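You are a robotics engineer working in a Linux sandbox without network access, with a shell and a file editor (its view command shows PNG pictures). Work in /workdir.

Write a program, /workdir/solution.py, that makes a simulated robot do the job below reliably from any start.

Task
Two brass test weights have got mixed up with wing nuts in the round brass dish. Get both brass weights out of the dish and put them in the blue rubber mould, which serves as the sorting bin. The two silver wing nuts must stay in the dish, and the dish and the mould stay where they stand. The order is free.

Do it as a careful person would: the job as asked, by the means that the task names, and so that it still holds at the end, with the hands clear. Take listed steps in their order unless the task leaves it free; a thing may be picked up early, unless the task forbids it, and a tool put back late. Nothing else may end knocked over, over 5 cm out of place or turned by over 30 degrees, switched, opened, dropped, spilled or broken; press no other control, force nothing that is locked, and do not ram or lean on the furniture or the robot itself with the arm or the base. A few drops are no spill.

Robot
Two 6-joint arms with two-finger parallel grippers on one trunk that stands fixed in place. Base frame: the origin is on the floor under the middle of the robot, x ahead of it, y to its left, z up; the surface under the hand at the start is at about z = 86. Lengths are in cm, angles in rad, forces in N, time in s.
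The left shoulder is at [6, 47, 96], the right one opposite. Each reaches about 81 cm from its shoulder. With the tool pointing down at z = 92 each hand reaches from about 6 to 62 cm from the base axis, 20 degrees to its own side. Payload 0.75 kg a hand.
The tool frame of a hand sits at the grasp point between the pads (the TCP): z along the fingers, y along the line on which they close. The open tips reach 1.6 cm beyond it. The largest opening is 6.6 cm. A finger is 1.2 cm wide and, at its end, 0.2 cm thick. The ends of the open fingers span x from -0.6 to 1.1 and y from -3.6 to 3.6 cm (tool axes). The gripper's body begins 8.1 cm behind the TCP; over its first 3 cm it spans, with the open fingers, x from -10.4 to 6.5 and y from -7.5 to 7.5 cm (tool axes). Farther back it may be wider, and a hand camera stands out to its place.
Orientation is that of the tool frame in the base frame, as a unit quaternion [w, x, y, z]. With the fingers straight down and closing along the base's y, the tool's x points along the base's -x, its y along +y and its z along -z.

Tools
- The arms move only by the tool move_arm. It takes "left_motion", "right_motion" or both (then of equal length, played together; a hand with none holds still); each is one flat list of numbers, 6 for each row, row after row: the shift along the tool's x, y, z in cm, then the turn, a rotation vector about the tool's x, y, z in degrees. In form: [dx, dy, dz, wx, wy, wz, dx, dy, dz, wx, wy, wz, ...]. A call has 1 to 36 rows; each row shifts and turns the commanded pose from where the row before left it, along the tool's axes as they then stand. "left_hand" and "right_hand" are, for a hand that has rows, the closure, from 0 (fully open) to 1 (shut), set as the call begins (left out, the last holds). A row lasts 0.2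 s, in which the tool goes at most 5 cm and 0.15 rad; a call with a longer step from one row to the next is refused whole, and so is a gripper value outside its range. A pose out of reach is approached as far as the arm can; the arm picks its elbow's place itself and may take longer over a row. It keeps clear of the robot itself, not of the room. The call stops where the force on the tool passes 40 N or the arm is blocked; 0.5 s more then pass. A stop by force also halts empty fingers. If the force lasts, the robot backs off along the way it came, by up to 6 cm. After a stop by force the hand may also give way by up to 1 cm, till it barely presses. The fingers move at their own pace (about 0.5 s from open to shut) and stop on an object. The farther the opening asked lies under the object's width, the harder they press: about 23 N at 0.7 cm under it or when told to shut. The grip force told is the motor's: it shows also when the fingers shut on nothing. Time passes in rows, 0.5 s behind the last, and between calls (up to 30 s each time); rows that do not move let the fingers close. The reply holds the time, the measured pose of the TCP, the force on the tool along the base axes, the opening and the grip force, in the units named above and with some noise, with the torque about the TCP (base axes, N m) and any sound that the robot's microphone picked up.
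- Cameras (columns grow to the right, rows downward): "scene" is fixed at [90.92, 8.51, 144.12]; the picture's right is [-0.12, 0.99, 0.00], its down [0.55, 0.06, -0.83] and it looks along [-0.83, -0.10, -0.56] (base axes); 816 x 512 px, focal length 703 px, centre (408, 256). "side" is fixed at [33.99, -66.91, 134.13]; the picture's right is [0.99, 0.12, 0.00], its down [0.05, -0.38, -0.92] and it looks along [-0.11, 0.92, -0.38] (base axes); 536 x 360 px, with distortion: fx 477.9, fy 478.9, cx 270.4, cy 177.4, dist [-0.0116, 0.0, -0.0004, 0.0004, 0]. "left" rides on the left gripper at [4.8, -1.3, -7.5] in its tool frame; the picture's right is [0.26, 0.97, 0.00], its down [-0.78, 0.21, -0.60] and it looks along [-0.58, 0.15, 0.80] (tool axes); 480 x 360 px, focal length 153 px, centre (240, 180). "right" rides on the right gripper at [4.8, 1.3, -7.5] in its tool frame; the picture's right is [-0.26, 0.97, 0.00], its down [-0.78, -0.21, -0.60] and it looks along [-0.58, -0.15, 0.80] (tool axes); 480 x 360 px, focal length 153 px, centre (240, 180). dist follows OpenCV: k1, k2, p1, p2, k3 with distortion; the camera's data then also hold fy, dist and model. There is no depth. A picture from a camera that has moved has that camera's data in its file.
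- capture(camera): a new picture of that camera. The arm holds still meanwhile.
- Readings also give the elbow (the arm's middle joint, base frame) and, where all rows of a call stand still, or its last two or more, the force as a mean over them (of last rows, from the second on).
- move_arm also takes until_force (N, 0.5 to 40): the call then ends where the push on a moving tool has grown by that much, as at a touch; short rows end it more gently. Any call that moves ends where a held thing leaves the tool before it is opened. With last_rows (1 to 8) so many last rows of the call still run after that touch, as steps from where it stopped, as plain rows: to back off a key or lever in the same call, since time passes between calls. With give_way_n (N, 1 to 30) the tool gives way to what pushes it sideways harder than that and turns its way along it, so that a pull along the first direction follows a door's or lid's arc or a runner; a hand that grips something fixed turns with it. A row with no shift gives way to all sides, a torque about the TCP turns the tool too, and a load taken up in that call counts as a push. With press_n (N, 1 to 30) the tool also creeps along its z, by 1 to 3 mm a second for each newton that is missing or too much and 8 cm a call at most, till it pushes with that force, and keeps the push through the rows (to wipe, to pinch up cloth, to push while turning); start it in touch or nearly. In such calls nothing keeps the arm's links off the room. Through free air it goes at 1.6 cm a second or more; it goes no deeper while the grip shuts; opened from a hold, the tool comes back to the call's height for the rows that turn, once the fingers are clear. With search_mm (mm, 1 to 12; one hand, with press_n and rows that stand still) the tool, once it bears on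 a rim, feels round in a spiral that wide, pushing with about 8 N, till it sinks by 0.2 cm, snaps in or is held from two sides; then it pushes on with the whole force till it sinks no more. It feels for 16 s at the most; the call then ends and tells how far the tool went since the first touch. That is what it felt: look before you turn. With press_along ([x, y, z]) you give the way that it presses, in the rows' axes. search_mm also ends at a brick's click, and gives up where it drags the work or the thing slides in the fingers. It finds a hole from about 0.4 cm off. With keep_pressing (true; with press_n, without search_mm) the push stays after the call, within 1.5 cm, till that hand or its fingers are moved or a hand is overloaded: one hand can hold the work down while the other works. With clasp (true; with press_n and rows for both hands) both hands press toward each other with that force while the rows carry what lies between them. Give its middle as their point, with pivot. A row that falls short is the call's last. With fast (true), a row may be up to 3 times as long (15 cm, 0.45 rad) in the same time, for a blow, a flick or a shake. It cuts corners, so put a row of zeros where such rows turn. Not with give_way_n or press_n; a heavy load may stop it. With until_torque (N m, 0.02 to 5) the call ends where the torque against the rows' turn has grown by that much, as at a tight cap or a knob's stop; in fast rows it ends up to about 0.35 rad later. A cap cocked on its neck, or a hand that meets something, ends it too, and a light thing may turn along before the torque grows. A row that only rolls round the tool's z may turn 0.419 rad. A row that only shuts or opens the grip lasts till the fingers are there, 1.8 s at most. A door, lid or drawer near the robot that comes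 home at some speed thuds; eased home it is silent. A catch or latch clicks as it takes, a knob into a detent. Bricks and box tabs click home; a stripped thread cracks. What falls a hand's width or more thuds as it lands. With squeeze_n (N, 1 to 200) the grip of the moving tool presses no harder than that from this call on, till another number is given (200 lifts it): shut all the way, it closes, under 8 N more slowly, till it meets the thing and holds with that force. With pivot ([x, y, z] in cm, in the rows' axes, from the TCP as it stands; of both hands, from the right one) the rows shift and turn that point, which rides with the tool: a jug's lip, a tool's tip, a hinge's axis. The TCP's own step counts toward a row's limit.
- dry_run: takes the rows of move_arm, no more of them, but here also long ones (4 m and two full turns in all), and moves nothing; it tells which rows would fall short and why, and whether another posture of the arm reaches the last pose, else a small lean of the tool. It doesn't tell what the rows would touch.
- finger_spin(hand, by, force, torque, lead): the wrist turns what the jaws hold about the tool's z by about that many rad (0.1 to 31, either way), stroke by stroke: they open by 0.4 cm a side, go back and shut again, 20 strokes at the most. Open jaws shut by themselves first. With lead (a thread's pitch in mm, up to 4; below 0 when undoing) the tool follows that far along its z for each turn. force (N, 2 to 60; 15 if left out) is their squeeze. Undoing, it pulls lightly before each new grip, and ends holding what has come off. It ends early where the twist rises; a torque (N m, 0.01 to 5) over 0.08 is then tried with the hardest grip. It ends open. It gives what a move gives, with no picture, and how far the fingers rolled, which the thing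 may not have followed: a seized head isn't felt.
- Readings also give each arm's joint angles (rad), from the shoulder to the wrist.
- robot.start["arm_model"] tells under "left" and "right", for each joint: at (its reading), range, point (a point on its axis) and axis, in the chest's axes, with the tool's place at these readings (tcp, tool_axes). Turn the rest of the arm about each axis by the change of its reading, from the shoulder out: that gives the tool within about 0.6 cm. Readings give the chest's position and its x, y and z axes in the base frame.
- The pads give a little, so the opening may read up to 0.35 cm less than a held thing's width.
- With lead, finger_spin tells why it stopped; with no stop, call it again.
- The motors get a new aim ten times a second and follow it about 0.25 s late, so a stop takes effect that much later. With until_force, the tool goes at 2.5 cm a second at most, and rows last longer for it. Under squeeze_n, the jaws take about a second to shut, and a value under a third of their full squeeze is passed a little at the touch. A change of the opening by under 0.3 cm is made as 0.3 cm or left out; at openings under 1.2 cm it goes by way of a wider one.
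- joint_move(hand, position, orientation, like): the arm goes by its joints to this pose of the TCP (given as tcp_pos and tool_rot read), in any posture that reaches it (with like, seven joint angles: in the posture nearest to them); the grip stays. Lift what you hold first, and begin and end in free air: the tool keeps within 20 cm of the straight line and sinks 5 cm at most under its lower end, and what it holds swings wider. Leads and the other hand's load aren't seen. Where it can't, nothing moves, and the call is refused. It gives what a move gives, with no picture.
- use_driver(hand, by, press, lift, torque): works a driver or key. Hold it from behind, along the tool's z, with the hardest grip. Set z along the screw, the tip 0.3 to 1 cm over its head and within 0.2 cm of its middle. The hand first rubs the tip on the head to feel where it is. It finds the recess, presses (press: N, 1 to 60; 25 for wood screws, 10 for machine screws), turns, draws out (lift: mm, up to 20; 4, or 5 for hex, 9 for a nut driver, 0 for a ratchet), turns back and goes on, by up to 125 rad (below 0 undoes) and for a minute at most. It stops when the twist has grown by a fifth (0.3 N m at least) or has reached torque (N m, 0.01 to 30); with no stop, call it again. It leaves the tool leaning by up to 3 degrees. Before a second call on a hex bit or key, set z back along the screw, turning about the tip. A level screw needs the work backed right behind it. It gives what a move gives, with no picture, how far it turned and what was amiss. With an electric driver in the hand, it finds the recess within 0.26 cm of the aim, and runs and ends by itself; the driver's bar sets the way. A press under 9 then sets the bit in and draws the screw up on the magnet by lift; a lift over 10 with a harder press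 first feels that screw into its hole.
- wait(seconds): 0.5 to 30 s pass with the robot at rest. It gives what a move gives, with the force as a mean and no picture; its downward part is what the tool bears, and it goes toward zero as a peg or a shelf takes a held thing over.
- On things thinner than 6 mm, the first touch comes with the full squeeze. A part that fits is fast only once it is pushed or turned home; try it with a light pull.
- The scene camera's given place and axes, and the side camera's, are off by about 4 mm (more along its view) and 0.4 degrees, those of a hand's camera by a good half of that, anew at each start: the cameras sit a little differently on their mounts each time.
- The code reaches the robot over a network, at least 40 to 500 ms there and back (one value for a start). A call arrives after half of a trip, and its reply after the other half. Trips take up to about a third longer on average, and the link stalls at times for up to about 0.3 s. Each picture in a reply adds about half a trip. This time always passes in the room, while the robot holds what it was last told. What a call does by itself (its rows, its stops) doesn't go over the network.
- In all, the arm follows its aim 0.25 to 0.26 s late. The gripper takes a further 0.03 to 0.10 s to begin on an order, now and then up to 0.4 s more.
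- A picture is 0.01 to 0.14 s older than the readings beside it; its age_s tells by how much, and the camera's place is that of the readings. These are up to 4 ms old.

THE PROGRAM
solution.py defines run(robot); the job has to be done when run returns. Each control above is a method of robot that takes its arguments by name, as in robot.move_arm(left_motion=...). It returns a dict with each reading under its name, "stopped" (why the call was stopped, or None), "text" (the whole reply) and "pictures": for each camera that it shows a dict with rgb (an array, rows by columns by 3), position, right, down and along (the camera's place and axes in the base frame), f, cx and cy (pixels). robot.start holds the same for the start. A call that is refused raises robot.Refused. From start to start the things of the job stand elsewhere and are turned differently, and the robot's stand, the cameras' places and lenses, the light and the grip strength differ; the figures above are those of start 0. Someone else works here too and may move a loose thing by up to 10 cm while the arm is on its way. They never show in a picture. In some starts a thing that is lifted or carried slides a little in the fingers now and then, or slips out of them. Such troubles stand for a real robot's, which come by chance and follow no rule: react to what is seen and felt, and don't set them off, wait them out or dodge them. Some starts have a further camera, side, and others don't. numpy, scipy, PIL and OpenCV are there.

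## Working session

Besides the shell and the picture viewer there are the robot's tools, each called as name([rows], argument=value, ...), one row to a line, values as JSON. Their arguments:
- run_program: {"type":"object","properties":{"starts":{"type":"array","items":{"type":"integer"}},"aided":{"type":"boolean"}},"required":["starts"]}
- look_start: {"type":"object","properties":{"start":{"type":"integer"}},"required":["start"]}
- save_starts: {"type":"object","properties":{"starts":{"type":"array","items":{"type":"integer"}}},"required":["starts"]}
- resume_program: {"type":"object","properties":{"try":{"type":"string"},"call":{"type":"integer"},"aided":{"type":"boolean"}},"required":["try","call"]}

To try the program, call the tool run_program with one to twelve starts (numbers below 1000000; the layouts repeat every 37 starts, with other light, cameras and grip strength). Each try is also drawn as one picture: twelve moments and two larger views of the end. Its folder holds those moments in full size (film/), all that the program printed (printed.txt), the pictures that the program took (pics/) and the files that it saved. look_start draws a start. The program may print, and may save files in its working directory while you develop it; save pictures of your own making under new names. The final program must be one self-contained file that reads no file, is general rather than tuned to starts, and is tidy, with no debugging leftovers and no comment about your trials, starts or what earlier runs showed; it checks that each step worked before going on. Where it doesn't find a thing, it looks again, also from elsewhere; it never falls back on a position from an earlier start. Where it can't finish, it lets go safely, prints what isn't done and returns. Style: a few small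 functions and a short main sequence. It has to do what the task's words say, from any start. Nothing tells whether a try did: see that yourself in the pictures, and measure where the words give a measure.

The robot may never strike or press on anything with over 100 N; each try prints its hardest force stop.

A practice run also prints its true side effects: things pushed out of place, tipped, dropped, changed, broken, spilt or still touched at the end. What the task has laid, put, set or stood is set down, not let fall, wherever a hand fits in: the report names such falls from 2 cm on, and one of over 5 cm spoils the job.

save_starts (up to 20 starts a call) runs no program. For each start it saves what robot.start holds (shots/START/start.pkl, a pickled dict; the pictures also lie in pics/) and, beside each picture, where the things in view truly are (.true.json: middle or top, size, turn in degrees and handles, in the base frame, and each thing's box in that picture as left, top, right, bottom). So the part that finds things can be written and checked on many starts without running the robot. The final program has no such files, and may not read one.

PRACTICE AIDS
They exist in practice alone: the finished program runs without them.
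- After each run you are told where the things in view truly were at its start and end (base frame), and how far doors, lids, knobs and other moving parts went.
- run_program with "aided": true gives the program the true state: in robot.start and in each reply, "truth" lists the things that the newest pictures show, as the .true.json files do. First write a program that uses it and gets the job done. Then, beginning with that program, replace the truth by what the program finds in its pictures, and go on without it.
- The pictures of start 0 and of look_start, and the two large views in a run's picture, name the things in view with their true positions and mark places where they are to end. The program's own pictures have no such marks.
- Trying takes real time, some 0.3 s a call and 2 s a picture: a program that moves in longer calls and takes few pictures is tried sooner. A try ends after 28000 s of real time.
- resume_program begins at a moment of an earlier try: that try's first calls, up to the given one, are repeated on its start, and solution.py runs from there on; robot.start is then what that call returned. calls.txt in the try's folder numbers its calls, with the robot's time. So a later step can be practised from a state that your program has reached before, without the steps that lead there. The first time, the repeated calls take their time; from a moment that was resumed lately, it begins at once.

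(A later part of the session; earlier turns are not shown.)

```bash
cd /workdir; wc -l dev/main.py; cat runs/029_start60/dbg.txt | head -200; cat runs/029_start60/printed.txt
```

```text
1358 dev/main.py
      dish [ 39.49 -16.52] level 0.07 [0. 0.] score 0.96
      mould [49.24 -1.07  1.85] level 0.08 [ 0. -0.] score 1.01
  inspect dish [ 39.49 -16.52  86.4 ] right 0.0 missing ['large', 'small']
      dish [ 39.03 -15.7 ] level -0.03 [-3.3  1. ] score 1.08
      found [0.88, 0.88] one nut [ 36.92 -12.85  87.25] [-0.97  0.24 -0.  ]
      found [0.69] other nut [ 41.36 -18.46  87.25] [ 1.   -0.07 -0.  ]
      found [0.92, 0.4, 0.84, 0.53] large [ 36.3  -17.26  87.69] [-0.  0.  1.]
      found [0.84, 0.53] small [ 41.91 -13.99  87.5 ] [-0.  0.  1.]
TRIP large [ 36.3  -17.26  87.69] [-0.  0.  1.]
    trip left to None cost 15.3: [-18.  45.  -0.] [ 1.11 -1.    0.46] gap 0.27 tall 0.0 stretch 58.3 bend 0.71 pos [ 36.27 -17.02  90.96] -> [11. 40.] [ 1.2   0.34 -0.06  2.27] gap 0.74 tall 0.0 stretch 51.6 bend 0.55 pos [49.18  1.2  91.5 ]
    trip right to None cost 4.4: [-15.  -0.   1.] [1.51 1.56 0.46] gap 0.86 tall 0.0 stretch 39.4 bend 0.85 pos [ 36.45 -17.15  90.94] -> [-29.  14.] [ 1.2   0.23 -0.3  -1.99] gap 0.71 tall 0.0 stretch 56.8 bend 1.26 pos [49.5  -3.78 91.37]
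    ROUTE right None [15.3, 4.4]
      err [0.05 0.07 0.  ]
    at +6.5: [ 36.75 -16.96  95.5 ] stretch 46.29 t 17.9
      dish [ 38.97 -15.66] level -0.18 [-3.5  1. ] score 1.03
      found [0.51, 0.51] one nut [ 36.55 -13.06  87.25] [ 0.95 -0.3   0.  ]
      found [0.46] other nut [ 41.16 -18.42  87.25] [ 1.   -0.01 -0.  ]
      track large by [-0.06 -0.02  0.1 ] axis [-0.    0.01  1.  ] score 0.89
    trip right to None cost 4.4: [-15.  -2.   4.] [1.51 1.67 0.44] gap 0.97 tall 0.0 stretch 40.6 bend 0.93 pos [ 36.39 -17.11  91.03] -> [-30.  13.] [ 1.2   0.37 -0.38 -1.98] gap 0.71 tall 0.0 stretch 56.9 bend 1.28 pos [49.37 -3.91 91.42]
      err [ 0.07 -0.17 -0.07]
    at +3.0: [ 36.68 -17.18  91.91] stretch 45.21 t 21.0
      dish [ 38.99 -15.54] level -0.30 [-2.7  0.6] score 0.94
      track large by [-0.04  0.01  0.06] axis [-0.01  0.01  1.  ] score 0.91
      err [-0.   -0.01 -0.  ]
    at +1.0: [ 36.58 -16.88  90.04] stretch 44.99 t 22.5
      dish [ 38.96 -15.5 ] level -0.32 [-2.4  0.5] score 0.94
      track large by [ 0.05  0.01 -0.15] axis [-0.02  0.01  1.  ] score 0.97
      err [-0.1  -0.07  0.05]
    at +0.0: [ 36.5  -16.89  88.94] stretch 44.70 t 24.1
      dish [ 38.92 -15.44] level -0.32 [-2.3  0.4] score 0.96
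      track large by [ 0.03 -0.02 -0.05] axis [-0.02  0.01  1.  ] score 1.04
    miss [-0.1  -0.11  0.1 ]
    gripped 2.5 span 2.50 held [0.31 0.05 1.3 ] [ 0.04  0.02 -1.  ]
      err [ 0.    0.08 -0.28]
    at +6.5: [ 36.51 -16.79  95.09] stretch 47.05 t 28.3
    set down right at None cost 4.2: [-30.  15.] [ 1.2   0.31 -0.22 -1.9 ] gap 0.60 tall 0.0 stretch 58.2 bend 1.33 pos [49.21 -2.93 89.72]
    STOP 50.98115004040587 stopped in row 4 (right hand): the held thing left the tool; the commanded pose is now the measured one [1.7, 2.2, 1.1] 30.7
SETBACK the weight slipped out
      dish [ 39.74 -16.39] level 0.10 [ 0. -0.] score 0.90
      mould [49.21 -1.09  1.85] level 0.07 [ 0. -0.] score 1.01
  inspect dish [ 39.74 -16.39  86.4 ] right 0.0 missing ['large', 'small']
      dish [ 39.37 -15.14] level -0.37 [-1.4 -0.7] score 1.01
      found [0.71, 0.71] one nut [ 41.68 -18.07  87.25] [-1.    0.06  0.  ]
      found [0.49] other nut [ 36.5  -11.22  87.25] [0.47 0.88 0.  ]
      found [0.49, 0.69, 0.73, 0.58] small [ 42.32 -13.64  87.5 ] [-0. -0.  1.]
      found [0.49, 0.69] large [ 40.32 -11.53  87.68] [ 0.15 -0.99 -0.  ]
TRIP small [ 42.32 -13.64  87.5 ] [-0. -0.  1.]
    trip left to None cost 19.0: [21. 45. -0.] [ 0.97 -1.    0.53] gap 0.06 tall 0.0 stretch 58.3 bend 0.72 pos [ 42.17 -13.53  90.54] -> [16. 37.] [ 1.2   0.27  1.28 -1.82] gap 0.64 tall 0.0 stretch 56.6 bend 0.78 pos [50.6  -2.98 91.04]
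    trip right to None cost 8.3: [-59.  23.  -2.] [0.97 1.1  0.55] gap 0.79 tall 0.0 stretch 48.1 bend 1.05 large 0.71 pos [ 42.43 -13.68  90.49] -> [-30.  25.] [ 1.2   0.3   1.67 -1.07] gap 0.73 tall 0.0 stretch 56.8 bend 1.11 pos [50.   -3.19 90.93]
    ROUTE right None [19.0, 8.3]
      err [ 0.03 -0.01 -0.04]
    at +6.5: [ 42.25 -13.62  95.65] stretch 49.27 t 55.7
      dish [ 38.75 -14.89] level -0.12 [-1.  0.] score 1.03
      found [0.63, 0.63] one nut [ 41.03 -17.88  87.24] [-1.   -0.02  0.  ]
      track small by [-0.09 -0.08 -0.1 ] axis [-0.01 -0.    1.  ] score 0.84
    trip right to None cost 8.8: [-68.  19.  -1.] [1.02 1.06 0.49] gap 1.02 tall 0.0 stretch 47.4 bend 1.03 large 0.65 pos [ 41.74 -13.5   90.39] -> [-31.  23.] [ 1.16  0.32  1.39 -1.26] gap 0.71 tall 0.0 stretch 56.7 bend 1.12 pos [49.91 -3.13 90.92]
      err [-0.01  0.11 -0.13]
    at +3.0: [ 41.57 -13.34  91.98] stretch 49.06 t 58.8
      dish [ 38.54 -15.02] level -0.27 [-1.5  1. ] score 1.05
      track small by [0.1  0.01 0.09] axis [-0.01  0.    1.  ] score 0.75
      err [0.02 0.02 0.03]
    at +1.0: [ 41.49 -13.55  90.23] stretch 48.16 t 60.2
      dish [ 38.53 -15.04] level -0.28 [-1.6  0.8] score 0.97
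      track small by [ 0.01 -0.02 -0.09] axis [-0.01 -0.    1.  ] score 0.65
      err [-0.02  0.01  0.1 ]
    at +0.0: [ 41.45 -13.59  89.2 ] stretch 47.80 t 61.8
      dish [ 38.51 -15.03] level -0.23 [-1.5  0.9] score 0.92
      track small by [ 0.13 -0.07 -0.09] axis [-0.01 -0.    1.  ] score 0.71
      err [-0.12  0.09  0.1 ]
    at +0.0: [ 41.46 -13.58  89.12] stretch 47.73 t 63.1
      dish [ 38.55 -15.01] level -0.21 [-1.5  0.7] score 0.90
      track small by [-0.09  0.05  0.1 ] axis [-0.01 -0.    1.  ] score 0.78
    miss [-0.07  0.02  0.02]
    gripped 2.08 span 2.22 held [0.44 0.01 1.67] [-0.31 -0.01 -0.95]
    STOP 49.4240423577154 stopped in row 7 (right hand): the held thing left the tool; the commanded pose is now the measured one [4.7, 6.7, 3.0] 67.6
SETBACK the weight slipped out
      dish [ 39.77 -16.37] level 0.10 [ 0. -0.] score 0.89
      mould [49.22 -1.09  1.85] level 0.07 [ 0. -0.] score 1.00
  inspect dish [ 39.77 -16.37  86.4 ] right 0.0 missing ['large', 'small']
      dish [ 39.05 -15.58] level -0.05 [-3.3  0.7] score 1.00
      found [0.75, 0.75] one nut [ 41.41 -18.4   87.25] [-1.    0.09  0.  ]
      found [0.48] other nut [ 36.21 -11.64  87.25] [-0.47 -0.88 -0.  ]
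      found [0.56, 0.77, 0.71, 0.58] large [ 40.04 -11.84  87.68] [-0.13  0.99  0.  ]
      found [0.69, 0.42] small [ 41.94 -14.37  87.5 ] [-0.  0.  1.]
TRIP large [ 40.04 -11.84  87.68] [-0.13  0.99  0.  ]
    trip left to None cost 55.4: [-17.  29.  10.] [0.69 0.55 1.35] gap -0.51 tall 0.0 stretch 59.0 bend 0.99 small 0.53 one nut 0.59 pos [ 39.81 -12.3   89.46] -> [37. 29.] [ 0.92  1.12 -0.75  1.8 ] gap 0.61 tall 0.0 stretch 57.5 bend 1.06 pos [49.61  0.42 90.72]
    trip right to None cost 5.3: [52. 26. -8.] [1.32 0.93 0.65] gap 0.62 tall 0.0 stretch 42.1 bend 0.68 small 0.72 one nut 0.61 pos [ 39.9  -11.97  88.76] -> [-31.  23.] [ 1.2   0.57  1.4  -1.15] gap 0.62 tall 0.0 stretch 56.2 bend 1.11 pos [49.81 -2.46 89.48]
    ROUTE right None [55.4, 5.3]
      err [-0.   -0.23 -0.18]
    at +6.5: [ 39.   -12.32  95.02] stretch 43.27 t 91.7
      dish [ 38.05 -15.44] level -0.33 [-2.   4.2] score 0.87
      found [0.65, 0.65] one nut [ 35.57 -11.29  87.25] [-0.47 -0.88 -0.  ]
      track large by [ 0.43 -0.15 -0.09] axis [-0.09  1.    0.01] score 0.84
    trip right to None cost 5.2: [48. 22. -9.] [1.21 0.96 0.57] gap 0.48 tall 0.0 stretch 41.3 bend 0.68 small 0.70 one nut 0.64 pos [ 39.3  -11.93  88.61] -> [-31.  20.] [ 1.15  0.26  1.41 -1.02] gap 0.58 tall 0.0 stretch 56.5 bend 1.18 pos [49.83 -2.33 89.06]
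      err [ 0.03 -0.07  0.06]
    at +3.0: [ 38.84 -12.04  91.63] stretch 41.79 t 94.3
      dish [ 38.6  -15.25] level -0.55 [-0.6  2.2] score 0.96
      track large by [-0.27 -0.03  0.05] axis [-0.06  1.    0.05] score 0.88
      err [ 0.06  0.04 -0.11]
    at +1.0: [ 39.47 -11.74  89.53] stretch 42.74 t 96.1
      dish [ 38.87 -15.24] level -0.54 [-0.2  0.5] score 0.74
      track large by [-0.21 -0.2   0.16] axis [-0.04  1.    0.02] score 0.80
      err [ 0.02  0.05 -0.08]
    at +0.0: [ 39.67 -11.91  88.73] stretch 43.05 t 97.4
      track large by [-0.05 -0.33  0.16] axis [-0.02  1.    0.01] score 0.84
      err [ 0.11  0.05 -0.38]
      err [ 0.07 -0.   -0.09]
    at +0.0: [ 39.67 -12.29  88.89] stretch 42.76 t 99.6
      track large by [ 0.11  0.42 -0.2 ] axis [-0.01  1.    0.05] score 0.83
    miss [-0.04 -0.42  0.12]
    gripped 2.48 span 2.71 held [-0.01 -0.05  1.26] [-0.94 -0.07  0.33]
      err [ 0.   -0.17 -0.29]
    at +6.5: [ 39.66 -12.51  95.11] stretch 44.88 t 103.9
    set down right at None cost 2.5: [-30.  20.] [ 1.2   0.67  1.45 -1.32] gap 0.61 tall 0.0 stretch 57.7 bend 1.19 pos [49.48 -2.69 89.58]
      err [-0.1   0.04 -0.16]
    at +6.5: [49.38 -2.65 95.92] stretch 57.45 t 109.3
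      mould [48.04  0.17  1.86] level -0.52 [-1.7  1.9] score 0.85
      track large by [ 0.21 -0.02 -0.2 ] axis [0.96 0.26 0.06] score 0.89
    hold [-0.12 -0.08  1.51] [-0.94 -0.01  0.33] width 2.5
    set down right at None cost 2.0: [-32.  18.] [ 1.2   0.29  1.53 -1.35] gap 0.57 tall 0.0 stretch 57.5 bend 1.24 pos [48.24 -1.49 89.47]
      err [-0.03  0.01 -0.26]
    at +3.0: [48.21 -1.48 92.2 ] stretch 57.35 t 111.7
      mould [48.16  0.17  1.85] level -0.36 [-2.1  2.4] score 0.97
      track large by [ 0.06  0.12 -0.13] axis [ 0.95  0.33 -0.01] score 0.84
    hold [-0.16  0.01  1.67] [-0.94  0.04  0.35] width 2.5
    set down right at None cost 2.1: [-32.  19.] [ 1.2   0.56  1.47 -1.37] gap 0.61 tall 0.0 stretch 57.0 bend 1.23 pos [48.23 -1.66 89.89]
      err [-0.09  0.06 -0.24]
    at +1.0: [48.14 -1.6  90.65] stretch 57.27 t 113.5
      mould [48.22  0.35  1.85] level -0.22 [-2.5  2.2] score 1.03
      track large by [ 0.57 -0.   -0.46] axis [0.96 0.28 0.07] score 0.85
    hold [-0.53 -0.15  2.28] [-0.97 -0.01  0.24] width 2.5
      err [ 0.13 -0.01 -0.14]
    at +0.0: [47.84 -1.45 90.25] stretch 56.91 t 114.8
      track large by [ 0.51  0.13 -0.01] axis [0.95 0.27 0.13] score 0.82
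    hold [-1.03 -0.17  2.47] [-0.98 -0.01  0.19] width 2.5
    release at [49.58 -1.13 88.24] [0.95 0.27 0.13] fall 0.37
      err [-0.04  0.08  0.74]
    at +6.5: [47.75 -1.4  97.59] stretch 57.50 t 119.0
  inspect mould [48.22  0.35 86.5 ] right 0.0 missing []
      mould [48.21 -0.09  1.85] level -0.03 [-2.6  2.2] score 1.14
      found [0.46, 0.89] large [48.42 -1.71 87.79] [0.96 0.28 0.01]
TRIP small [ 41.76 -14.02  87.5 ] [-0.  0.  1.]
    trip left to None cost 17.6: [10. 42.  0.] [ 1.31 -1.    0.5 ] gap 0.04 tall 0.0 stretch 58.3 bend 0.74 pos [ 41.65 -13.9   90.53] -> [-12.  36.] [ 1.17  0.33 -0.2   2.48] gap 0.73 tall 0.0 stretch 51.4 bend 0.63 pos [48.06  2.31 91.07]
    trip right to None cost 3.4: [-6. 22. -0.] [1.63 1.44 0.43] gap 1.21 tall 0.0 stretch 42.3 bend 0.73 pos [ 41.81 -13.97  90.49] -> [-19.  27.] [1.2  1.18 0.36 2.62] gap 0.73 tall 0.0 stretch 56.9 bend 1.09 pos [47.86  2.16 90.96]
    ROUTE right None [17.6, 3.4]
      err [-0.2  -0.    0.14]
    at +6.5: [ 41.39 -14.15  95.44] stretch 43.34 t 137.4
      dish [ 39.06 -15.22] level -0.48 [-2.1 -0.4] score 1.10
      found [0.89, 0.89] one nut [ 35.98 -11.33  87.25] [-0.47 -0.88  0.  ]
      found [0.73] other nut [ 41.14 -18.22  87.25] [ 1.   -0.04  0.  ]
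      track small by [-0.31 -0.09  0.09] axis [-0.01 -0.01  1.  ] score 1.07
    trip right to None cost 3.6: [-11.  23.   3.] [1.63 1.42 0.44] gap 1.71 tall 0.0 stretch 42.3 bend 0.68 pos [ 41.66 -14.07  90.58] -> [-13.  27.] [1.16 1.02 0.58 2.68] gap 0.79 tall 0.0 stretch 57.0 bend 1.03 pos [47.59  2.13 91.43]
      err [-0.01  0.04  0.15]
    at +3.0: [ 41.44 -14.17  92.06] stretch 43.08 t 140.6
      dish [ 38.93 -15.2 ] level -0.49 [-2.  -0.1] score 0.94
      track small by [-0.15 -0.15  0.1 ] axis [-0.01 -0.01  1.  ] score 0.19
SETBACK the small weight is no longer where it was
      err [-0.12 -0.04  0.03]
    at +6.5: [ 41.32 -14.22  98.58] stretch 45.61 t 143.3
      dish [ 39.51 -16.39] level 0.09 [0. 0.] score 0.99
      mould [49.25 -1.05  1.85] level 0.07 [ 0. -0.] score 0.98
  inspect dish [ 39.51 -16.39  86.4 ] right -0.9 missing ['small']
      dish [ 39.27 -15.03] level -0.43 [-1.1 -1.3] score 1.03
      found [0.75, 0.75] one nut [ 36.26 -11.12  87.25] [ 0.47  0.88 -0.  ]
      found [0.55] other nut [ 41.35 -17.85  87.26] [ 1.   -0.08  0.  ]
      found [0.95, 0.36] small [ 35.87 -14.97  87.49] [-0.  0.  1.]
TRIP small [ 35.87 -14.97  87.49] [-0.  0.  1.]
    trip left to None cost 21.6: [-16.  37.  -0.] [ 0.98 -1.    0.56] gap -0.14 tall 0.0 stretch 58.4 bend 0.87 pos [ 35.86 -14.94  90.56] -> [-12.  32.] [ 1.2   0.3  -0.28  2.74] gap 0.70 tall 0.0 stretch 53.8 bend 0.79 pos [49.06  1.54 91.05]
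    trip right to None cost 5.6: [109.  26.  -0.] [1.49 1.16 0.4 ] gap 0.78 tall 0.0 stretch 45.7 bend 1.18 pos [ 35.86 -14.96  90.48] -> [-19.  28.] [0.65 0.64 0.68 2.69] gap 0.71 tall 0.0 stretch 56.9 bend 0.96 pos [49.15  1.19 90.94]
    ROUTE right None [21.6, 5.6]
      err [ 0.04 -0.05 -0.2 ]
    at +6.5: [ 36.22 -15.16  95.34] stretch 50.75 t 170.6
      dish [ 39.32 -15.53] level -0.28 [-1.3 -0.3] score 1.09
      found [0.89, 0.89] one nut [ 36.52 -11.6   87.26] [-0.46 -0.89 -0.  ]
      track small by [0.11 0.12 0.08] axis [ 0. -0.  1.] score 0.97
    trip right to None cost 5.2: [106.  25.   1.] [1.51 1.2  0.39] gap 0.85 tall 0.0 stretch 45.2 bend 1.16 pos [ 36.   -15.31  90.56] -> [-19.  28.] [0.71 0.6  0.59 2.81] gap 0.74 tall 0.0 stretch 57.0 bend 1.01 pos [48.81  1.14 90.99]
      err [ 0.17 -0.1  -0.12]
    at +3.0: [ 36.5  -15.6   91.96] stretch 48.83 t 173.6
      dish [ 39.13 -15.49] level -0.25 [-0.9  0.8] score 0.97
      track small by [-0.05  0.02 -0.13] axis [ 0.01 -0.01  1.  ] score 0.86
      err [0.02 0.14 0.04]
    at +1.0: [ 36.1  -15.3   89.99] stretch 48.09 t 175.3
      dish [ 39.   -15.47] level -0.21 [-0.8  1.6] score 0.91
      track small by [-0.04  0.05 -0.11] axis [ 0.01 -0.    1.  ] score 0.99
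      err [ 0.08  0.   -0.  ]
    at +0.0: [ 36.   -15.37  88.83] stretch 47.44 t 176.8
      track small by [ 0.1  -0.05  0.12] axis [ 0.02 -0.01  1.  ] score 1.00
    miss [-0.02  0.05 -0.12]
    gripped 2.07 span 2.19 held [0.32 0.04 1.38] [-0.41 -0.   -0.91]
      err [ 0.07  0.06 -0.1 ]
    at +6.5: [ 36.03 -15.26  95.15] stretch 49.50 t 181.1
    set down right at None cost 2.6: [-12.  28.] [1.2  1.1  0.64 2.76] gap 0.71 tall 0.0 stretch 57.0 bend 0.99 large 0.79 pos [49.64  1.54 90.14]
      err [-0.16  0.07 -0.63]
    at +6.5: [49.48  1.61 96.01] stretch 57.37 t 187.9
      mould [47.95  0.11  1.86] level -0.54 [-2.  1.] score 1.02
      track small by [-0.05 -0.01  0.12] axis [-0.12 -0.07  0.99] score 1.05
    hold [0.3  0.02 1.25] [-0.38 -0.   -0.92] width 2.07
    set down right at None cost 2.8: [-13.  27.] [1.2  1.21 0.56 2.72] gap 0.71 tall 0.0 stretch 57.1 bend 1.01 large 0.78 pos [48.32  2.67 90.15]
      err [-0.05  0.14  0.03]
    at +3.0: [48.27  2.81 93.18] stretch 57.41 t 190.2
Looking again: the weight slipped out.
Looking again: the weight slipped out.
Looking again: the small weight is no longer where it was.
Both weights are in the mould.
```

```bash
cd /workdir; sed -n 1,520p dev/main.py
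```

```text
"""Sort the two brass weights out of the dish into the blue mould.

Things are found by laying their outlines on the edges in the pictures. Each hand picture also
levels the arm's own pose against the dish or the mould. Lengths are in cm, angles in rad.
"""
import copy
from contextlib import suppress
from dataclasses import dataclass, replace

import cv2
import numpy as np
from scipy import ndimage
from scipy.spatial.transform import Rotation
import pickle  # DBG
np.set_printoptions(precision=2, suppress=True, linewidth=200)  # DBG
LOG, MOVES, TEXT = [], [], []  # DBG
def dbg(*a): TEXT.append(' '.join(map(str, a)))  # DBG

UP = np.array([0.0, 0.0, 1.0])
BENCH, TALLEST = 86.0, 100.0
WORK_MIDDLE, WORK_RADIUS = np.array([48.0, 0.0, BENCH]), 45.0
SIZES = {"large": (1.28, 2.55, 3.65), "small": (1.1, 2.2, 3.2)}  # radius, height of the body, whole height
NECK, KNOB = 0.33, 0.46  # radii
NUTS = ("one nut", "other nut")
GOOD_MATCH = 0.55

HANDS = ("left", "right")
ARM_LENGTH, HAND_LENGTH, FINGERTIP, FULL_OPENING = 60.6, 20.0, 1.6, 6.6
EASY_STRETCH, FULL_STRETCH = 57.5, 59.5  # from the shoulder to the wrist
# How far each joint's command has to lead it against friction, turning down and up, and how far that may vary.
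LEADS = np.array([(-3, -28, -10, -3, -6, -3), (3, 5, 10, 2, 6, 2)]) / 1000
LEAD_RANGE = np.array([12, 60, 30, 12, 16, 12]) / 1000
# Sections through a finger: tool z, least and greatest x, inner and outer face beyond the opening.
FINGER = np.array([(FINGERTIP, -0.05, 0.85, 0.0, 0.2), (-3.4, -1.9, 1.95, 0.45, 2.3),
                   (-5.3, -2.7, 2.8, 0.65, 2.55), (-6.4, -2.5, 2.6, 0.7, 2.6)])
TIPS = np.array([0.4, 0.0, FINGERTIP])  # midway between the fingertips
HOVER, HIGH = 6.5, TALLEST + 2.5
DESCENT = (HOVER, 3.0, 1.0, 0.0)
SIDES = (0.0, 0.9, -0.9)  # from which a hand looks at a place
HOPELESS, ATTEMPTS = 90.0, 20


class Setback(Exception):
    """A step did not work out, so the robot has to look and plan again."""


# ---------------------------------------------------------------- geometry

def unit(v):
    return v / (np.linalg.norm(v, axis=-1, keepdims=True) + 1e-9)


def dot(a, b):
    return (a * b).sum(-1)


def vec(x, y, z):
    return np.stack(np.broadcast_arrays(x, y, z), -1).astype(float)


def turned(rot, points):
    return (rot @ points[..., None])[..., 0]


def apart(a, b):
    return np.linalg.norm(a[..., :2] - b[..., :2], axis=-1)


def excess(value, limit):
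    """The square of how far a value lies above a limit."""
    return np.maximum(value - limit, 0) ** 2


def heading(angle):
    return vec(np.cos(angle), np.sin(angle), 0)


def ring(count):
    return np.linspace(0, 2 * np.pi, count, endpoint=False)


def grid(*values):
    return np.stack(np.meshgrid(*values, indexing="ij"), -1).reshape(-1, len(values)).astype(float)


def pairs(a, b):
    return np.c_[np.repeat(a, len(b), 0), np.tile(b.reshape(len(b), -1), (len(a), 1))]


def disc(middle, radius, step):
    offsets = grid(*[np.arange(-radius, radius + step, step)] * 2)
    return middle[:2] + offsets[np.linalg.norm(offsets, axis=1) <= radius]


def at_height(points, eye, z):
    """Where the lines of sight from the eye to the points pass the height z."""
    return points + (eye - points) * ((z - points[..., 2]) / (eye - points)[..., 2])[..., None]


def tool_rotation(yaw, pitch, roll=0.0):
    """Fingers down, with their tips swung out by pitch toward yaw, and to the side by roll."""
    return Rotation.from_euler("ZXY", vec(yaw, roll, np.pi - pitch)).as_matrix()


def way_out(rot):
    """The steepest way up between the fingers."""
    return unit(UP - rot[..., 2:, 1] * rot[..., 1])


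def turn_between(before, after):
    return Rotation.from_matrix(after @ before.T).as_rotvec()


def tilt_of(level):
    """A level is the error of a pose reading: height, tilt about x, tilt about y."""
    return Rotation.from_rotvec(vec(level[..., 1], level[..., 2], 0)).as_matrix()


# ---------------------------------------------------------------- shapes

def join(*parts):
    """An outline: points and the steps along it there, of no length where they are hidden."""
    points, steps = zip(*[np.broadcast_arrays(p, s * np.asarray(shown)[..., None]) for p, s, shown in parts])
    return np.concatenate(points, -2), np.concatenate(steps, -2)


def finger_points(width, depths):
    x0, x1, inner, outer = (np.interp(-depths, -FINGER[:, 0], FINGER[:, i]) for i in range(1, 5))
    one = np.stack([vec(x, width / 2 + y, depths) for x in (x0, x1) for y in (inner, outer)])
    return np.stack([one, one * [1, -1, 1]])


def opened(points, widths):
    """Points of the shut fingers, at each of the openings."""
    return points + np.sign(points) * vec(0, widths[:, None] / 2, 0)


PADS = grid((-0.1, 0.4, 0.9), (-0.05, 0.05), (FINGERTIP, FINGERTIP - 0.6))
FINGER_BACKS = finger_points(0, np.arange(FINGERTIP, -5.5, -0.4))[:, 1::2].reshape(-1, 3)
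HAND_BODY = np.r_[grid((-2, 2), np.linspace(-7.5, 7.5, 7), [-7.8]), grid(np.linspace(-10.4, -4, 4), (-2.2, 2.2), [-8.5])]


class Vessel:
    """An open container with a rounded rectangle for its plan; the pose is x, y and, unless round, a turn."""

    def __init__(self, pose):
        self.pose, self.middle = pose, vec(*pose[:2], self.floor)
        self.axes = heading(pose[2:].sum() + np.array([0, np.pi / 2]))

    def outside(self, points):
        beyond = abs((points[..., :2] - self.pose[:2]) @ self.axes[:, :2].T) - self.half + self.corner
        return np.linalg.norm(np.maximum(beyond, 0), axis=-1) + np.minimum(beyond.max(-1), 0) - self.corner

    def contour(self, z, inset=0.0):
        out = heading(ring(40) + 0.01)[:, :2]
        return (np.sign(out) * (self.half - self.corner) + (self.corner - inset) * out) @ self.axes + vec(*self.pose[:2], z)

    def hull(self):
        return np.r_[self.contour(BENCH), self.contour(self.rim)]


class Dish(Vessel):
    name, colour, turns = "dish", "brass", np.zeros((1, 0))
    half, corner, wall, floor, rim, floor_radius = np.array([6.8, 6.8]), 6.8, 0.15, 86.4, 91.6, 6.35

    @classmethod
    def outline(cls, poses, eye):
        out = heading(ring(48))
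        around = np.cross(UP, out)
        middle = vec(poses[:, :1], poses[:, 1:2], cls.rim)
        floor = middle + cls.floor_radius * out + (cls.floor - cls.rim) * UP
        return join((middle + cls.corner * out, around, True),
                    (floor, around, apart(at_height(floor, eye, cls.rim), middle) < cls.corner - cls.wall))


class Mould(Vessel):
    name, colour, turns = "mould", "blue", ring(20) / 2
    half, corner, wall, floor, rim = np.array([6.5, 3.75]), 1.0, 0.5, 86.5, 91.0

    @classmethod
    def outline(cls, poses, eye):
        long, short = heading(poses[:, 2:]), heading(poses[:, 2:] + np.pi / 2)
        middle = vec(poses[:, :1], poses[:, 1:2], BENCH)
        parts = []
        for out, along, (reach, length) in ((short, long, cls.half[::-1]), (long, short, cls.half)):
            for side in (out, -out):
                foot = middle + reach * side + np.arange(1 - length, length - 0.9)[:, None] * along
                top = foot + (cls.rim - BENCH) * UP
                parts += [(top, along, True), (top - cls.wall * side, along, True),
                          (foot, along, dot(side, eye - foot) > 0)]
        return join(*parts)


@dataclass(eq=False)
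class Thing:
    name: str
    middle: np.ndarray
    axis: np.ndarray
    score: float = 0.0

    @property
    def upright(self):
        return self.axis[2] > 0.7

    def moved(self, shift, rot=np.eye(3)):
        return replace(self, middle=turned(rot, self.middle) + shift, axis=turned(rot, self.axis))

    def in_hand(self, pos, rot):
        return self.moved(-pos).moved(0, np.swapaxes(rot, -1, -2))


class Nut(Thing):
    """A hub with two wings; middle is the top of the hub and axis runs along the wings."""
    hub, height, least_score = 0.7, 0.85, 0.4
    wing = np.array([(0.5, 0.55), (1.55, 0.8), (1.75, -0.1), (0.8, -0.35)])  # corners, along the axis and up

    def resting(self, floor):
        return replace(self, middle=vec(*self.middle[:2], floor + self.height), axis=unit(self.axis * [1, 1, 0]))

    def hull(self):
        foot = self.hub * heading(ring(8)) - self.height * UP
        return self.middle + np.r_[foot, self.wing @ [self.axis, UP], self.wing @ [-self.axis, UP]]

    def gap(self, points):
        along, across, up = np.moveaxis((points - self.middle) @ np.transpose([self.axis, np.cross(UP, self.axis), UP]), -1, 0)
        wings = np.maximum(np.hypot(np.maximum(abs(along) - 1.65, 0), across) - 0.1, up - 0.85)
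        return np.minimum(wings, np.maximum(np.hypot(along, across) - 0.8, up))

    def doubt(self, view, poses):
        """How far the top faces lack the colour of silver."""
        along, up = np.array([(-1.4, -0.9, 0, 0, 0.9, 1.4), (0.75, 0.65, 0, 0, 0.65, 0.75)])[..., None]
        return 0.6 * view.shows(~view.masks["silver"], poses[:, None, :3] + along * unit(poses[:, None, 3:]) + up * UP).mean(1)

    def outline(self, poses, eye):
        middle, axis = poses[:, None, :3], unit(poses[:, None, 3:])
        across = np.cross(UP, axis)
        out = np.cos(ring(16))[:, None] * axis + np.sin(ring(16))[:, None] * across
        top, around = middle + self.hub * out, self.hub * np.cross(UP, out) * np.pi / 8
        parts = [(top, around, abs(dot(out, across)) > 0.5), (top - self.height * UP, around, dot(out, unit(eye - top)) > 0.2)]
        near = 0.1 * np.sign(dot(across, eye - middle))[..., None] * across
        for way in (axis, -axis):
            corners = [middle + along * way + up * UP for along, up in self.wing]
            for i, face in ((0, near), (0, -near), (1, near), (2, near)):
                step = (corners[i + 1] - corners[i]) / 3
                parts.append((corners[i] + face + np.arange(0.5, 3)[:, None] * step, step, True))
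        return join(*parts)


class Weight(Thing):
    """A cylinder with a knob; middle is that of the cylinder and axis points to the knob."""
    least_score = GOOD_MATCH

    def resting(self, floor):
        radius, body, _ = SIZES[self.name]
        height, axis = (body / 2, UP) if self.upright else (radius, unit(self.axis * [1, 1, 0]))
        return replace(self, middle=vec(*self.middle[:2], floor + height), axis=axis)

    def hull(self):
        radius, body, height = SIZES[self.name]
        axis = self.axis[..., None, :]
        across = unit(np.cross(axis, [0.5, 0.6, 0.7]))
        out = np.cos(ring(10))[:, None] * across + np.sin(ring(10))[:, None] * np.cross(axis, across)
        rings = [wide * out + (up - body / 2) * axis for wide, up in ((radius, 0), (radius, body), (0.5, height))]
        return self.middle[..., None, :] + np.concatenate(rings, -2)

    def gap(self, points):
        radius, body, height = SIZES[self.name]
        along = (points - self.middle) @ self.axis
        out = np.sqrt(abs(dot(points - self.middle, points - self.middle) - along ** 2))
        return np.minimum(np.maximum(out - radius, abs(along) - body / 2), np.maximum(out - 0.5, abs(along) - height + body / 2))

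    def doubt(self, view, poses):
        """How far the body has the colour of a nut."""
        inside = poses[:, None, :3] + 0.7 * np.r_[np.eye(3), -np.eye(3)]
        return 0.3 * view.shows(view.masks["grey"], inside).mean(1) + 0.03 * (not self.upright)

    def outline(self, poses, eye):
        """The edges and, on a lying weight, the streaks of light that run along the polished cylinder."""
        radius, body, height = SIZES[self.name]
        axis = unit(poses[:, None, 3:])
        foot = poses[:, None, :3] - body / 2 * axis
        across = unit(np.cross(axis, eye - foot))
        near = np.cross(across, axis)
        eye_out, eye_up = dot(near, eye - foot), dot(axis, eye - foot)
        cos, sin = np.cos(ring(20)), np.sin(ring(20))
        out = cos[:, None] * near + sin[:, None] * across
        around = np.cross(axis, out) * np.pi / 10
        side_shown, cone_shown = cos * eye_out > radius, 0.55 * cos * eye_out + eye_up > body
        knob_shown = (eye_up > body - 0.8 * eye_out) & ((cos > 0) | (eye_up > height))
        parts = [(foot + radius * out, radius * around, side_shown | (eye_up < 0)),
                 (foot + radius * out + body * axis, radius * around, side_shown | cone_shown),
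                 (foot + KNOB * out + height * axis, KNOB * around, knob_shown)]
        profile = np.array([(0, radius), (body, radius), (body + 0.46, NECK), (height, KNOB)])
        for (start, wide), (rise, widening), count in zip(profile, np.diff(profile, axis=0), (6, 3, 2)):
            cosine = np.clip((wide + widening / rise * (eye_up - start)) / (eye_out + 1e-6), -1, 1)[..., None]
            shown = (abs(cosine[..., 0]) < 0.8) & ((start == 0) | (eye_up > body - 0.4 * eye_out))
            for side in (across, -across):
                limb = cosine * near + np.sqrt(1 - cosine ** 2) * side
                step = (widening * limb + rise * axis) / count
                parts.append((foot + wide * limb + start * axis + (np.arange(count)[:, None] + 0.5) * step, step, shown))
        for share in () if self.upright else (0.2, 0.4, 0.6, 0.8):
            parts.append((foot + radius * out[:, cos > 0.5] + share * body * axis, 0.16 * body * axis, side_shown[:, cos > 0.5]))
        return join(*parts)


# ---------------------------------------------------------------- seeing

class View:
    """A picture with its camera. Pixels are complex numbers, column + 1j * row."""

    def __init__(self, picture):
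        rgb, self.f = picture["rgb"], picture["f"]
        self.centre = complex(picture["cx"] - 0.5, picture["cy"] - 0.5)
        if "dist" in picture:
            lens = np.array([[self.f, 0, picture["cx"]], [0, picture["fy"], picture["cy"]], [0, 0, 1]])
            ideal = np.array([lens[0], [0, self.f, picture["cy"]], lens[2]])
            rgb = cv2.undistort(rgb, lens, np.array(picture["dist"], float), None, ideal)
        self.rgb = rgb
        self.eye = np.array(picture["position"], float)
        self.axes = np.array([picture["right"], picture["down"], picture["along"]], float)
        self.pivot, self.level, self.slack = self.eye, np.zeros(3), np.array([0.4, 0.007, 0.007])
        self.light = cv2.GaussianBlur(np.log(rgb.astype(np.float32) + 25), (0, 0), 0.8)
        slope = (cv2.Sobel(self.light, -1, 1, 0) + 1j * cv2.Sobel(self.light, -1, 0, 1)) / 8
        size = np.linalg.norm(slope, axis=-1)
        field = (slope ** 2).sum(-1) / (size + 1e-4) / (cv2.GaussianBlur(size, (0, 0), 3) + 0.02)
        self.field = np.dstack([field.real, field.imag]).astype(np.float32)  # edges, by their doubled angle
        self.clear, self.blurred = np.ones(size.shape, np.float32), {}
        smooth = cv2.GaussianBlur(rgb, (0, 0), 1).astype(np.float32) / 255
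        hue, saturation, value = cv2.split(cv2.cvtColor(smooth, cv2.COLOR_RGB2HSV))
        red, _, blue = cv2.split(smooth)
        self.masks = {"blue": (abs(hue - 200) < 17) & (saturation > 0.35) & (value > 0.15),
                      "brass": (abs(hue - 42) < 16) & (saturation > 0.5) & (value > 0.1),
                      "grey": (blue > 0.78 * red) & (red < 0.75),
                      "silver": ndimage.binary_dilation(rgb[..., 2] > 0.85 * rgb[..., 1], iterations=2)}

    def levelled(self, level):
        turn = tilt_of(level) @ tilt_of(self.level).T
        view = copy.copy(self)
        view.level, view.pivot = level, self.pivot + (level - self.level)[..., :1] * UP
        view.eye = view.pivot + turn @ (self.eye - self.pivot)
        view.axes = self.axes @ np.swapaxes(turn, -1, -2)
        if level.ndim > 1:
            view.eye = view.eye[:, None]
        return view

    def without(self, mask, margin=2):
        view = copy.copy(self)
        view.clear = self.clear * (1 - cv2.dilate(np.float32(mask), np.ones((2 * margin + 1,) * 2)))
        view.blurred = {}
        return view

    def project(self, points):
        local = (points - self.eye) @ np.swapaxes(self.axes, -1, -2)
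        return self.centre + self.f * (local[..., 0] + 1j * local[..., 1]) / np.maximum(local[..., 2], 1e-3)

    def cover(self, points):
        """The pixels that the convex hull of the points covers."""
        pixels = self.project(points.reshape(-1, 3))
        corners = np.clip(np.c_[pixels.real, pixels.imag], -3000, 3000).round().astype(np.int32)
        return cv2.fillConvexPoly(np.zeros_like(self.clear), cv2.convexHull(corners), 1) > 0

    def sample(self, image, pixels):
        block = np.pad(pixels.ravel(), (0, 1000 - pixels.size % 1000)).reshape(-1, 1000)
        x, y = (np.clip(part, -9, 9999).astype(np.float32) for part in (block.real, block.imag))
        values = cv2.remap(np.float32(image), x, y, cv2.INTER_LINEAR).reshape(block.size, -1)
        return values[:pixels.size].reshape(pixels.shape + image.shape[2:])

    def shows(self, mask, points):
        return self.sample(mask * self.clear, self.project(points)) > 0.5

    def trace(self, outline):
        points, steps = outline
        pixels = self.project(points)
        along = self.project(points + 0.01 * steps) - pixels
        return pixels, 1j * np.exp(1j * np.angle(along)), np.minimum(100 * abs(along), 8)

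    def edge(self, pixels, normals, blur):
        if blur not in self.blurred:
            field = self.field * self.clear[..., None]
            self.blurred[blur] = cv2.GaussianBlur(field, (0, 0), blur) * (1 + blur ** 2 / 2) ** 0.5
        field, doubled = self.sample(self.blurred[blur], pixels), normals ** 2
        return field[..., 0] * doubled.real + field[..., 1] * doubled.imag

    def evidence(self, outline, blur):
        """The summed edge strength along an outline, its length in view and its whole length."""
        pixels, normals, lengths = self.trace(outline)
        seen = lengths * self.sample(self.clear, pixels)
        return dot(np.minimum(self.edge(pixels, normals, blur), 1.2), seen), seen.sum(-1), lengths.sum(-1)

    def match(self, outline, blur, least):
        """Mean edge strength along an outline, marked down where under the least share of it is in view."""
        total, seen, length = self.evidence(outline, blur)
        return total / np.maximum(seen, least * length + 1)


def likely_poses(view, outline, poses, blur, spacing, least):
    parts = np.array_split(poses, len(poses) // 1000 + 1)
    values = np.concatenate([view.match(outline(part, view.eye), blur, least) for part in parts])
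    found = []
    while len(found) < 16 and np.isfinite(values.max()):
        found.append(poses[values.argmax()])
        values[np.linalg.norm(poses - found[-1], axis=1) < spacing] = -np.inf
    return np.array(found)


def align(view, outline, guesses, spread, widest, least, doubt=lambda poses: 0):
    """Pull each guess and the view's level onto the nearest edges; give the best level, pose and match."""
    def trace(states):
        seen = view.levelled(states[:, :3])
        return seen.trace(outline(states[:, 3:], seen.eye))

    first = pairs(view.level[None], guesses)
    states, stiffness = first.copy(), 1 / np.square(spread)
    for width in np.r_[np.geomspace(widest, 1, 4 + int(widest)), 1, 1]:
        pixels, normals, lengths = trace(states)
        offsets = np.linspace(-2, 2, 21) * width
        strength = view.edge(pixels[..., None] + offsets * normals[..., None], normals[..., None], 0.6 if width < 4 else 1.5)
        pull = np.maximum(strength, 0) ** 3 * np.exp(-0.5 * (offsets / width) ** 2)
        shift = dot(pull, offsets) / (pull.sum(-1) + 1e-9)
        trust = lengths / 5 * np.minimum(pull.max(-1), 0.5) / (width ** 2 + 2 * shift ** 2)
        slopes = np.stack([((trace(states + step)[0] - pixels) / normals).real * 1e4
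                           for step in 1e-4 * np.eye(len(spread))], 1)
        normal = slopes * trust[:, None] @ slopes.transpose(0, 2, 1) + np.diag(stiffness)
        push = dot(slopes, (trust * shift)[:, None]) - stiffness * (states - first)
        states += np.linalg.solve(normal, push[..., None])[..., 0]
    seen = view.levelled(states[:, :3])
    scores = seen.match(outline(states[:, 3:], seen.eye), 0.6, least) - doubt(states[:, 3:])
    return states[scores.argmax(), :3], states[scores.argmax(), 3:], scores.max()


RIGID = np.full(3, 1e-4)


def find_vessel(view, expected, reach):
    """The vessel within a reach of the expected one, or None, and the view levelled against it."""
    kind, places = type(expected), disc(expected.middle, reach, 0.6)
    mouths = places[:, None] + disc(np.zeros(2), kind.half[1], kind.half[1] / 3)
    places = places[view.shows(view.masks[kind.colour], vec(mouths[..., 0], mouths[..., 1], kind.rim)).mean(1) > 0.15]
    if len(places):
        guesses = np.r_[[expected.pose], likely_poses(view, kind.outline, pairs(places, kind.turns), 5.0, 1.0, 0.4)]
        level, pose, score = align(view, kind.outline, guesses, np.r_[view.slack, 2, 2, 0.2][:3 + len(expected.pose)], 6, 0.4,
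                                   lambda poses: 0.05 * np.minimum(apart(poses, expected.middle), 3))
        dbg(f"      {kind.name} {pose} level {level[0]:.2f} {np.degrees(level[1:]).round(1)} score {score:.2f}")  # DBG
        if score > GOOD_MATCH:
            return kind(pose), view.levelled(level)
    return None, view


def end_for_end(view, weight):
    """The weight with its knob at the other end, if it lies and the view speaks for that."""
    total, seen, _ = view.evidence(weight.outline(pairs(weight.middle[None], np.outer((1, -1), weight.axis)), view.eye), 1.0)
    as_it_is, turned_round = total - 0.3 * seen
    return weight if weight.upright or turned_round < as_it_is + 2 else replace(weight, axis=-weight.axis)


def fit(view, model, places, floor):
    """The best pose at any of the places for a thing that stands or lies as the model does."""
    middles = vec(*places.T, model.resting(floor).middle[2])
    poses = pairs(middles[view.shows(1, middles)], UP[None] if model.upright else heading(ring(18)))
    poses = poses[model.doubt(view, poses) < 0.25]
    if not len(poses):
        return model
    guesses = likely_poses(view, model.outline, poses, 1.5, 0.6, 0.8)
    spread = np.r_[RIGID, 0.5, 0.5, 0.1, [0.02] * 3 if model.upright else [0.2, 0.2, 0.03]]
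    _, pose, score = align(view, model.outline, guesses, spread, 2, 0.8, lambda poses: model.doubt(view, poses))
    return end_for_end(view, replace(model, middle=pose[:3], axis=unit(pose[3:]), score=score))


def find_things(view, models, places, floor):
    """The things that are at any of the places, the clearest first, and of each name one at most."""
    fits = [fit(view, model, places, floor) for model in models]
    best = max(fits, key=lambda thing: thing.score, default=None)
    if best and best.score > 0.3: dbg("      found", [round(float(w.score), 2) for w in fits], best.name, best.middle, best.axis)  # DBG
    if not best or best.score < best.least_score:
        return []
    others = [model for model in models if model.name != best.name]
    return [best] + find_things(view.without(view.cover(best.hull())), others, places, floor)


def find_weights(view, names, places, floor):
    return find_things(view, [Weight(name, UP, axis) for name in names for axis in (UP, heading(0))], places, floor)


def find_nuts(view, dish):
    return find_things(view, [Nut(name, UP, heading(0)) for name in NUTS], disc(dish.middle, 5.7, 0.33), dish.floor)


def track_weight(view, weight, slack, rise, lean):
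    """The weight as this view shows it, close to where it is expected."""
    steps = np.arange(-slack, slack + 0.1, 0.2)
    axes = unit(weight.axis + np.outer([0] if weight.upright else [-0.3, 0, 0.3], np.cross(UP, weight.axis)))
    poses = pairs(weight.middle + grid(steps, steps, (-rise, 0, rise)), axes)
    guesses = likely_poses(view, weight.outline, poses, 1.5, 0.3, 0.6)
    _, pose, score = align(view, weight.outline, guesses, np.r_[RIGID, 0.5, 0.5, rise, [lean] * 3], 3, 0.6)
    dbg(f"      track {weight.name} by {pose[:3] - weight.middle} axis {unit(pose[3:])} score {score:.2f}")  # DBG
    return end_for_end(view, Weight(weight.name, pose[:3], unit(pose[3:]), score))


def find_bench(view, seeds):
    """The pixels of the smooth, wood-coloured patches in which many of the seed points lie."""
    plain = cv2.medianBlur(view.rgb, 7).astype(np.float32)
    red, green, blue = cv2.split(plain)
    slope = np.linalg.norm(cv2.morphologyEx(np.log(plain + 25), cv2.MORPH_GRADIENT, np.ones((3, 3))), axis=-1)
    wood = (red > 100) & (red > 0.97 * green) & (green > np.where(red < 235, 1.12, 1.02) * blue)
    patches, count = ndimage.label(wood & (slope < 0.13) & (view.clear > 0.5))
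    votes = np.bincount(view.sample(patches, view.project(seeds).round()).astype(int).ravel(), minlength=count + 1)
    votes[0] = 0
    return (votes > 0.15 * votes.max())[patches]


def mount_error(view, pos, rot, width):
    """How far a hand camera sits from its given place, told by the fingers' inner edges."""
    edges = finger_points(width, np.linspace(1.6, -2.0, 12))[:, ::2]
    tips = np.linspace(edges[:, 0, 0], edges[:, 1, 0], 6, axis=1)
    lines = [line[1:-1] for line in (*edges[0], *edges[1], *tips)]

    def outline(shifts, _):
        return join(*[(pos + (line - shifts[:, None]) @ rot.T, rot @ (line[1] - line[0]), True) for line in lines])

    _, shift, score = align(view, outline, grid(*[(-0.2, 0, 0.2)] * 3), np.r_[RIGID, 0.3, 0.3, 0.3], 4, 1)
```

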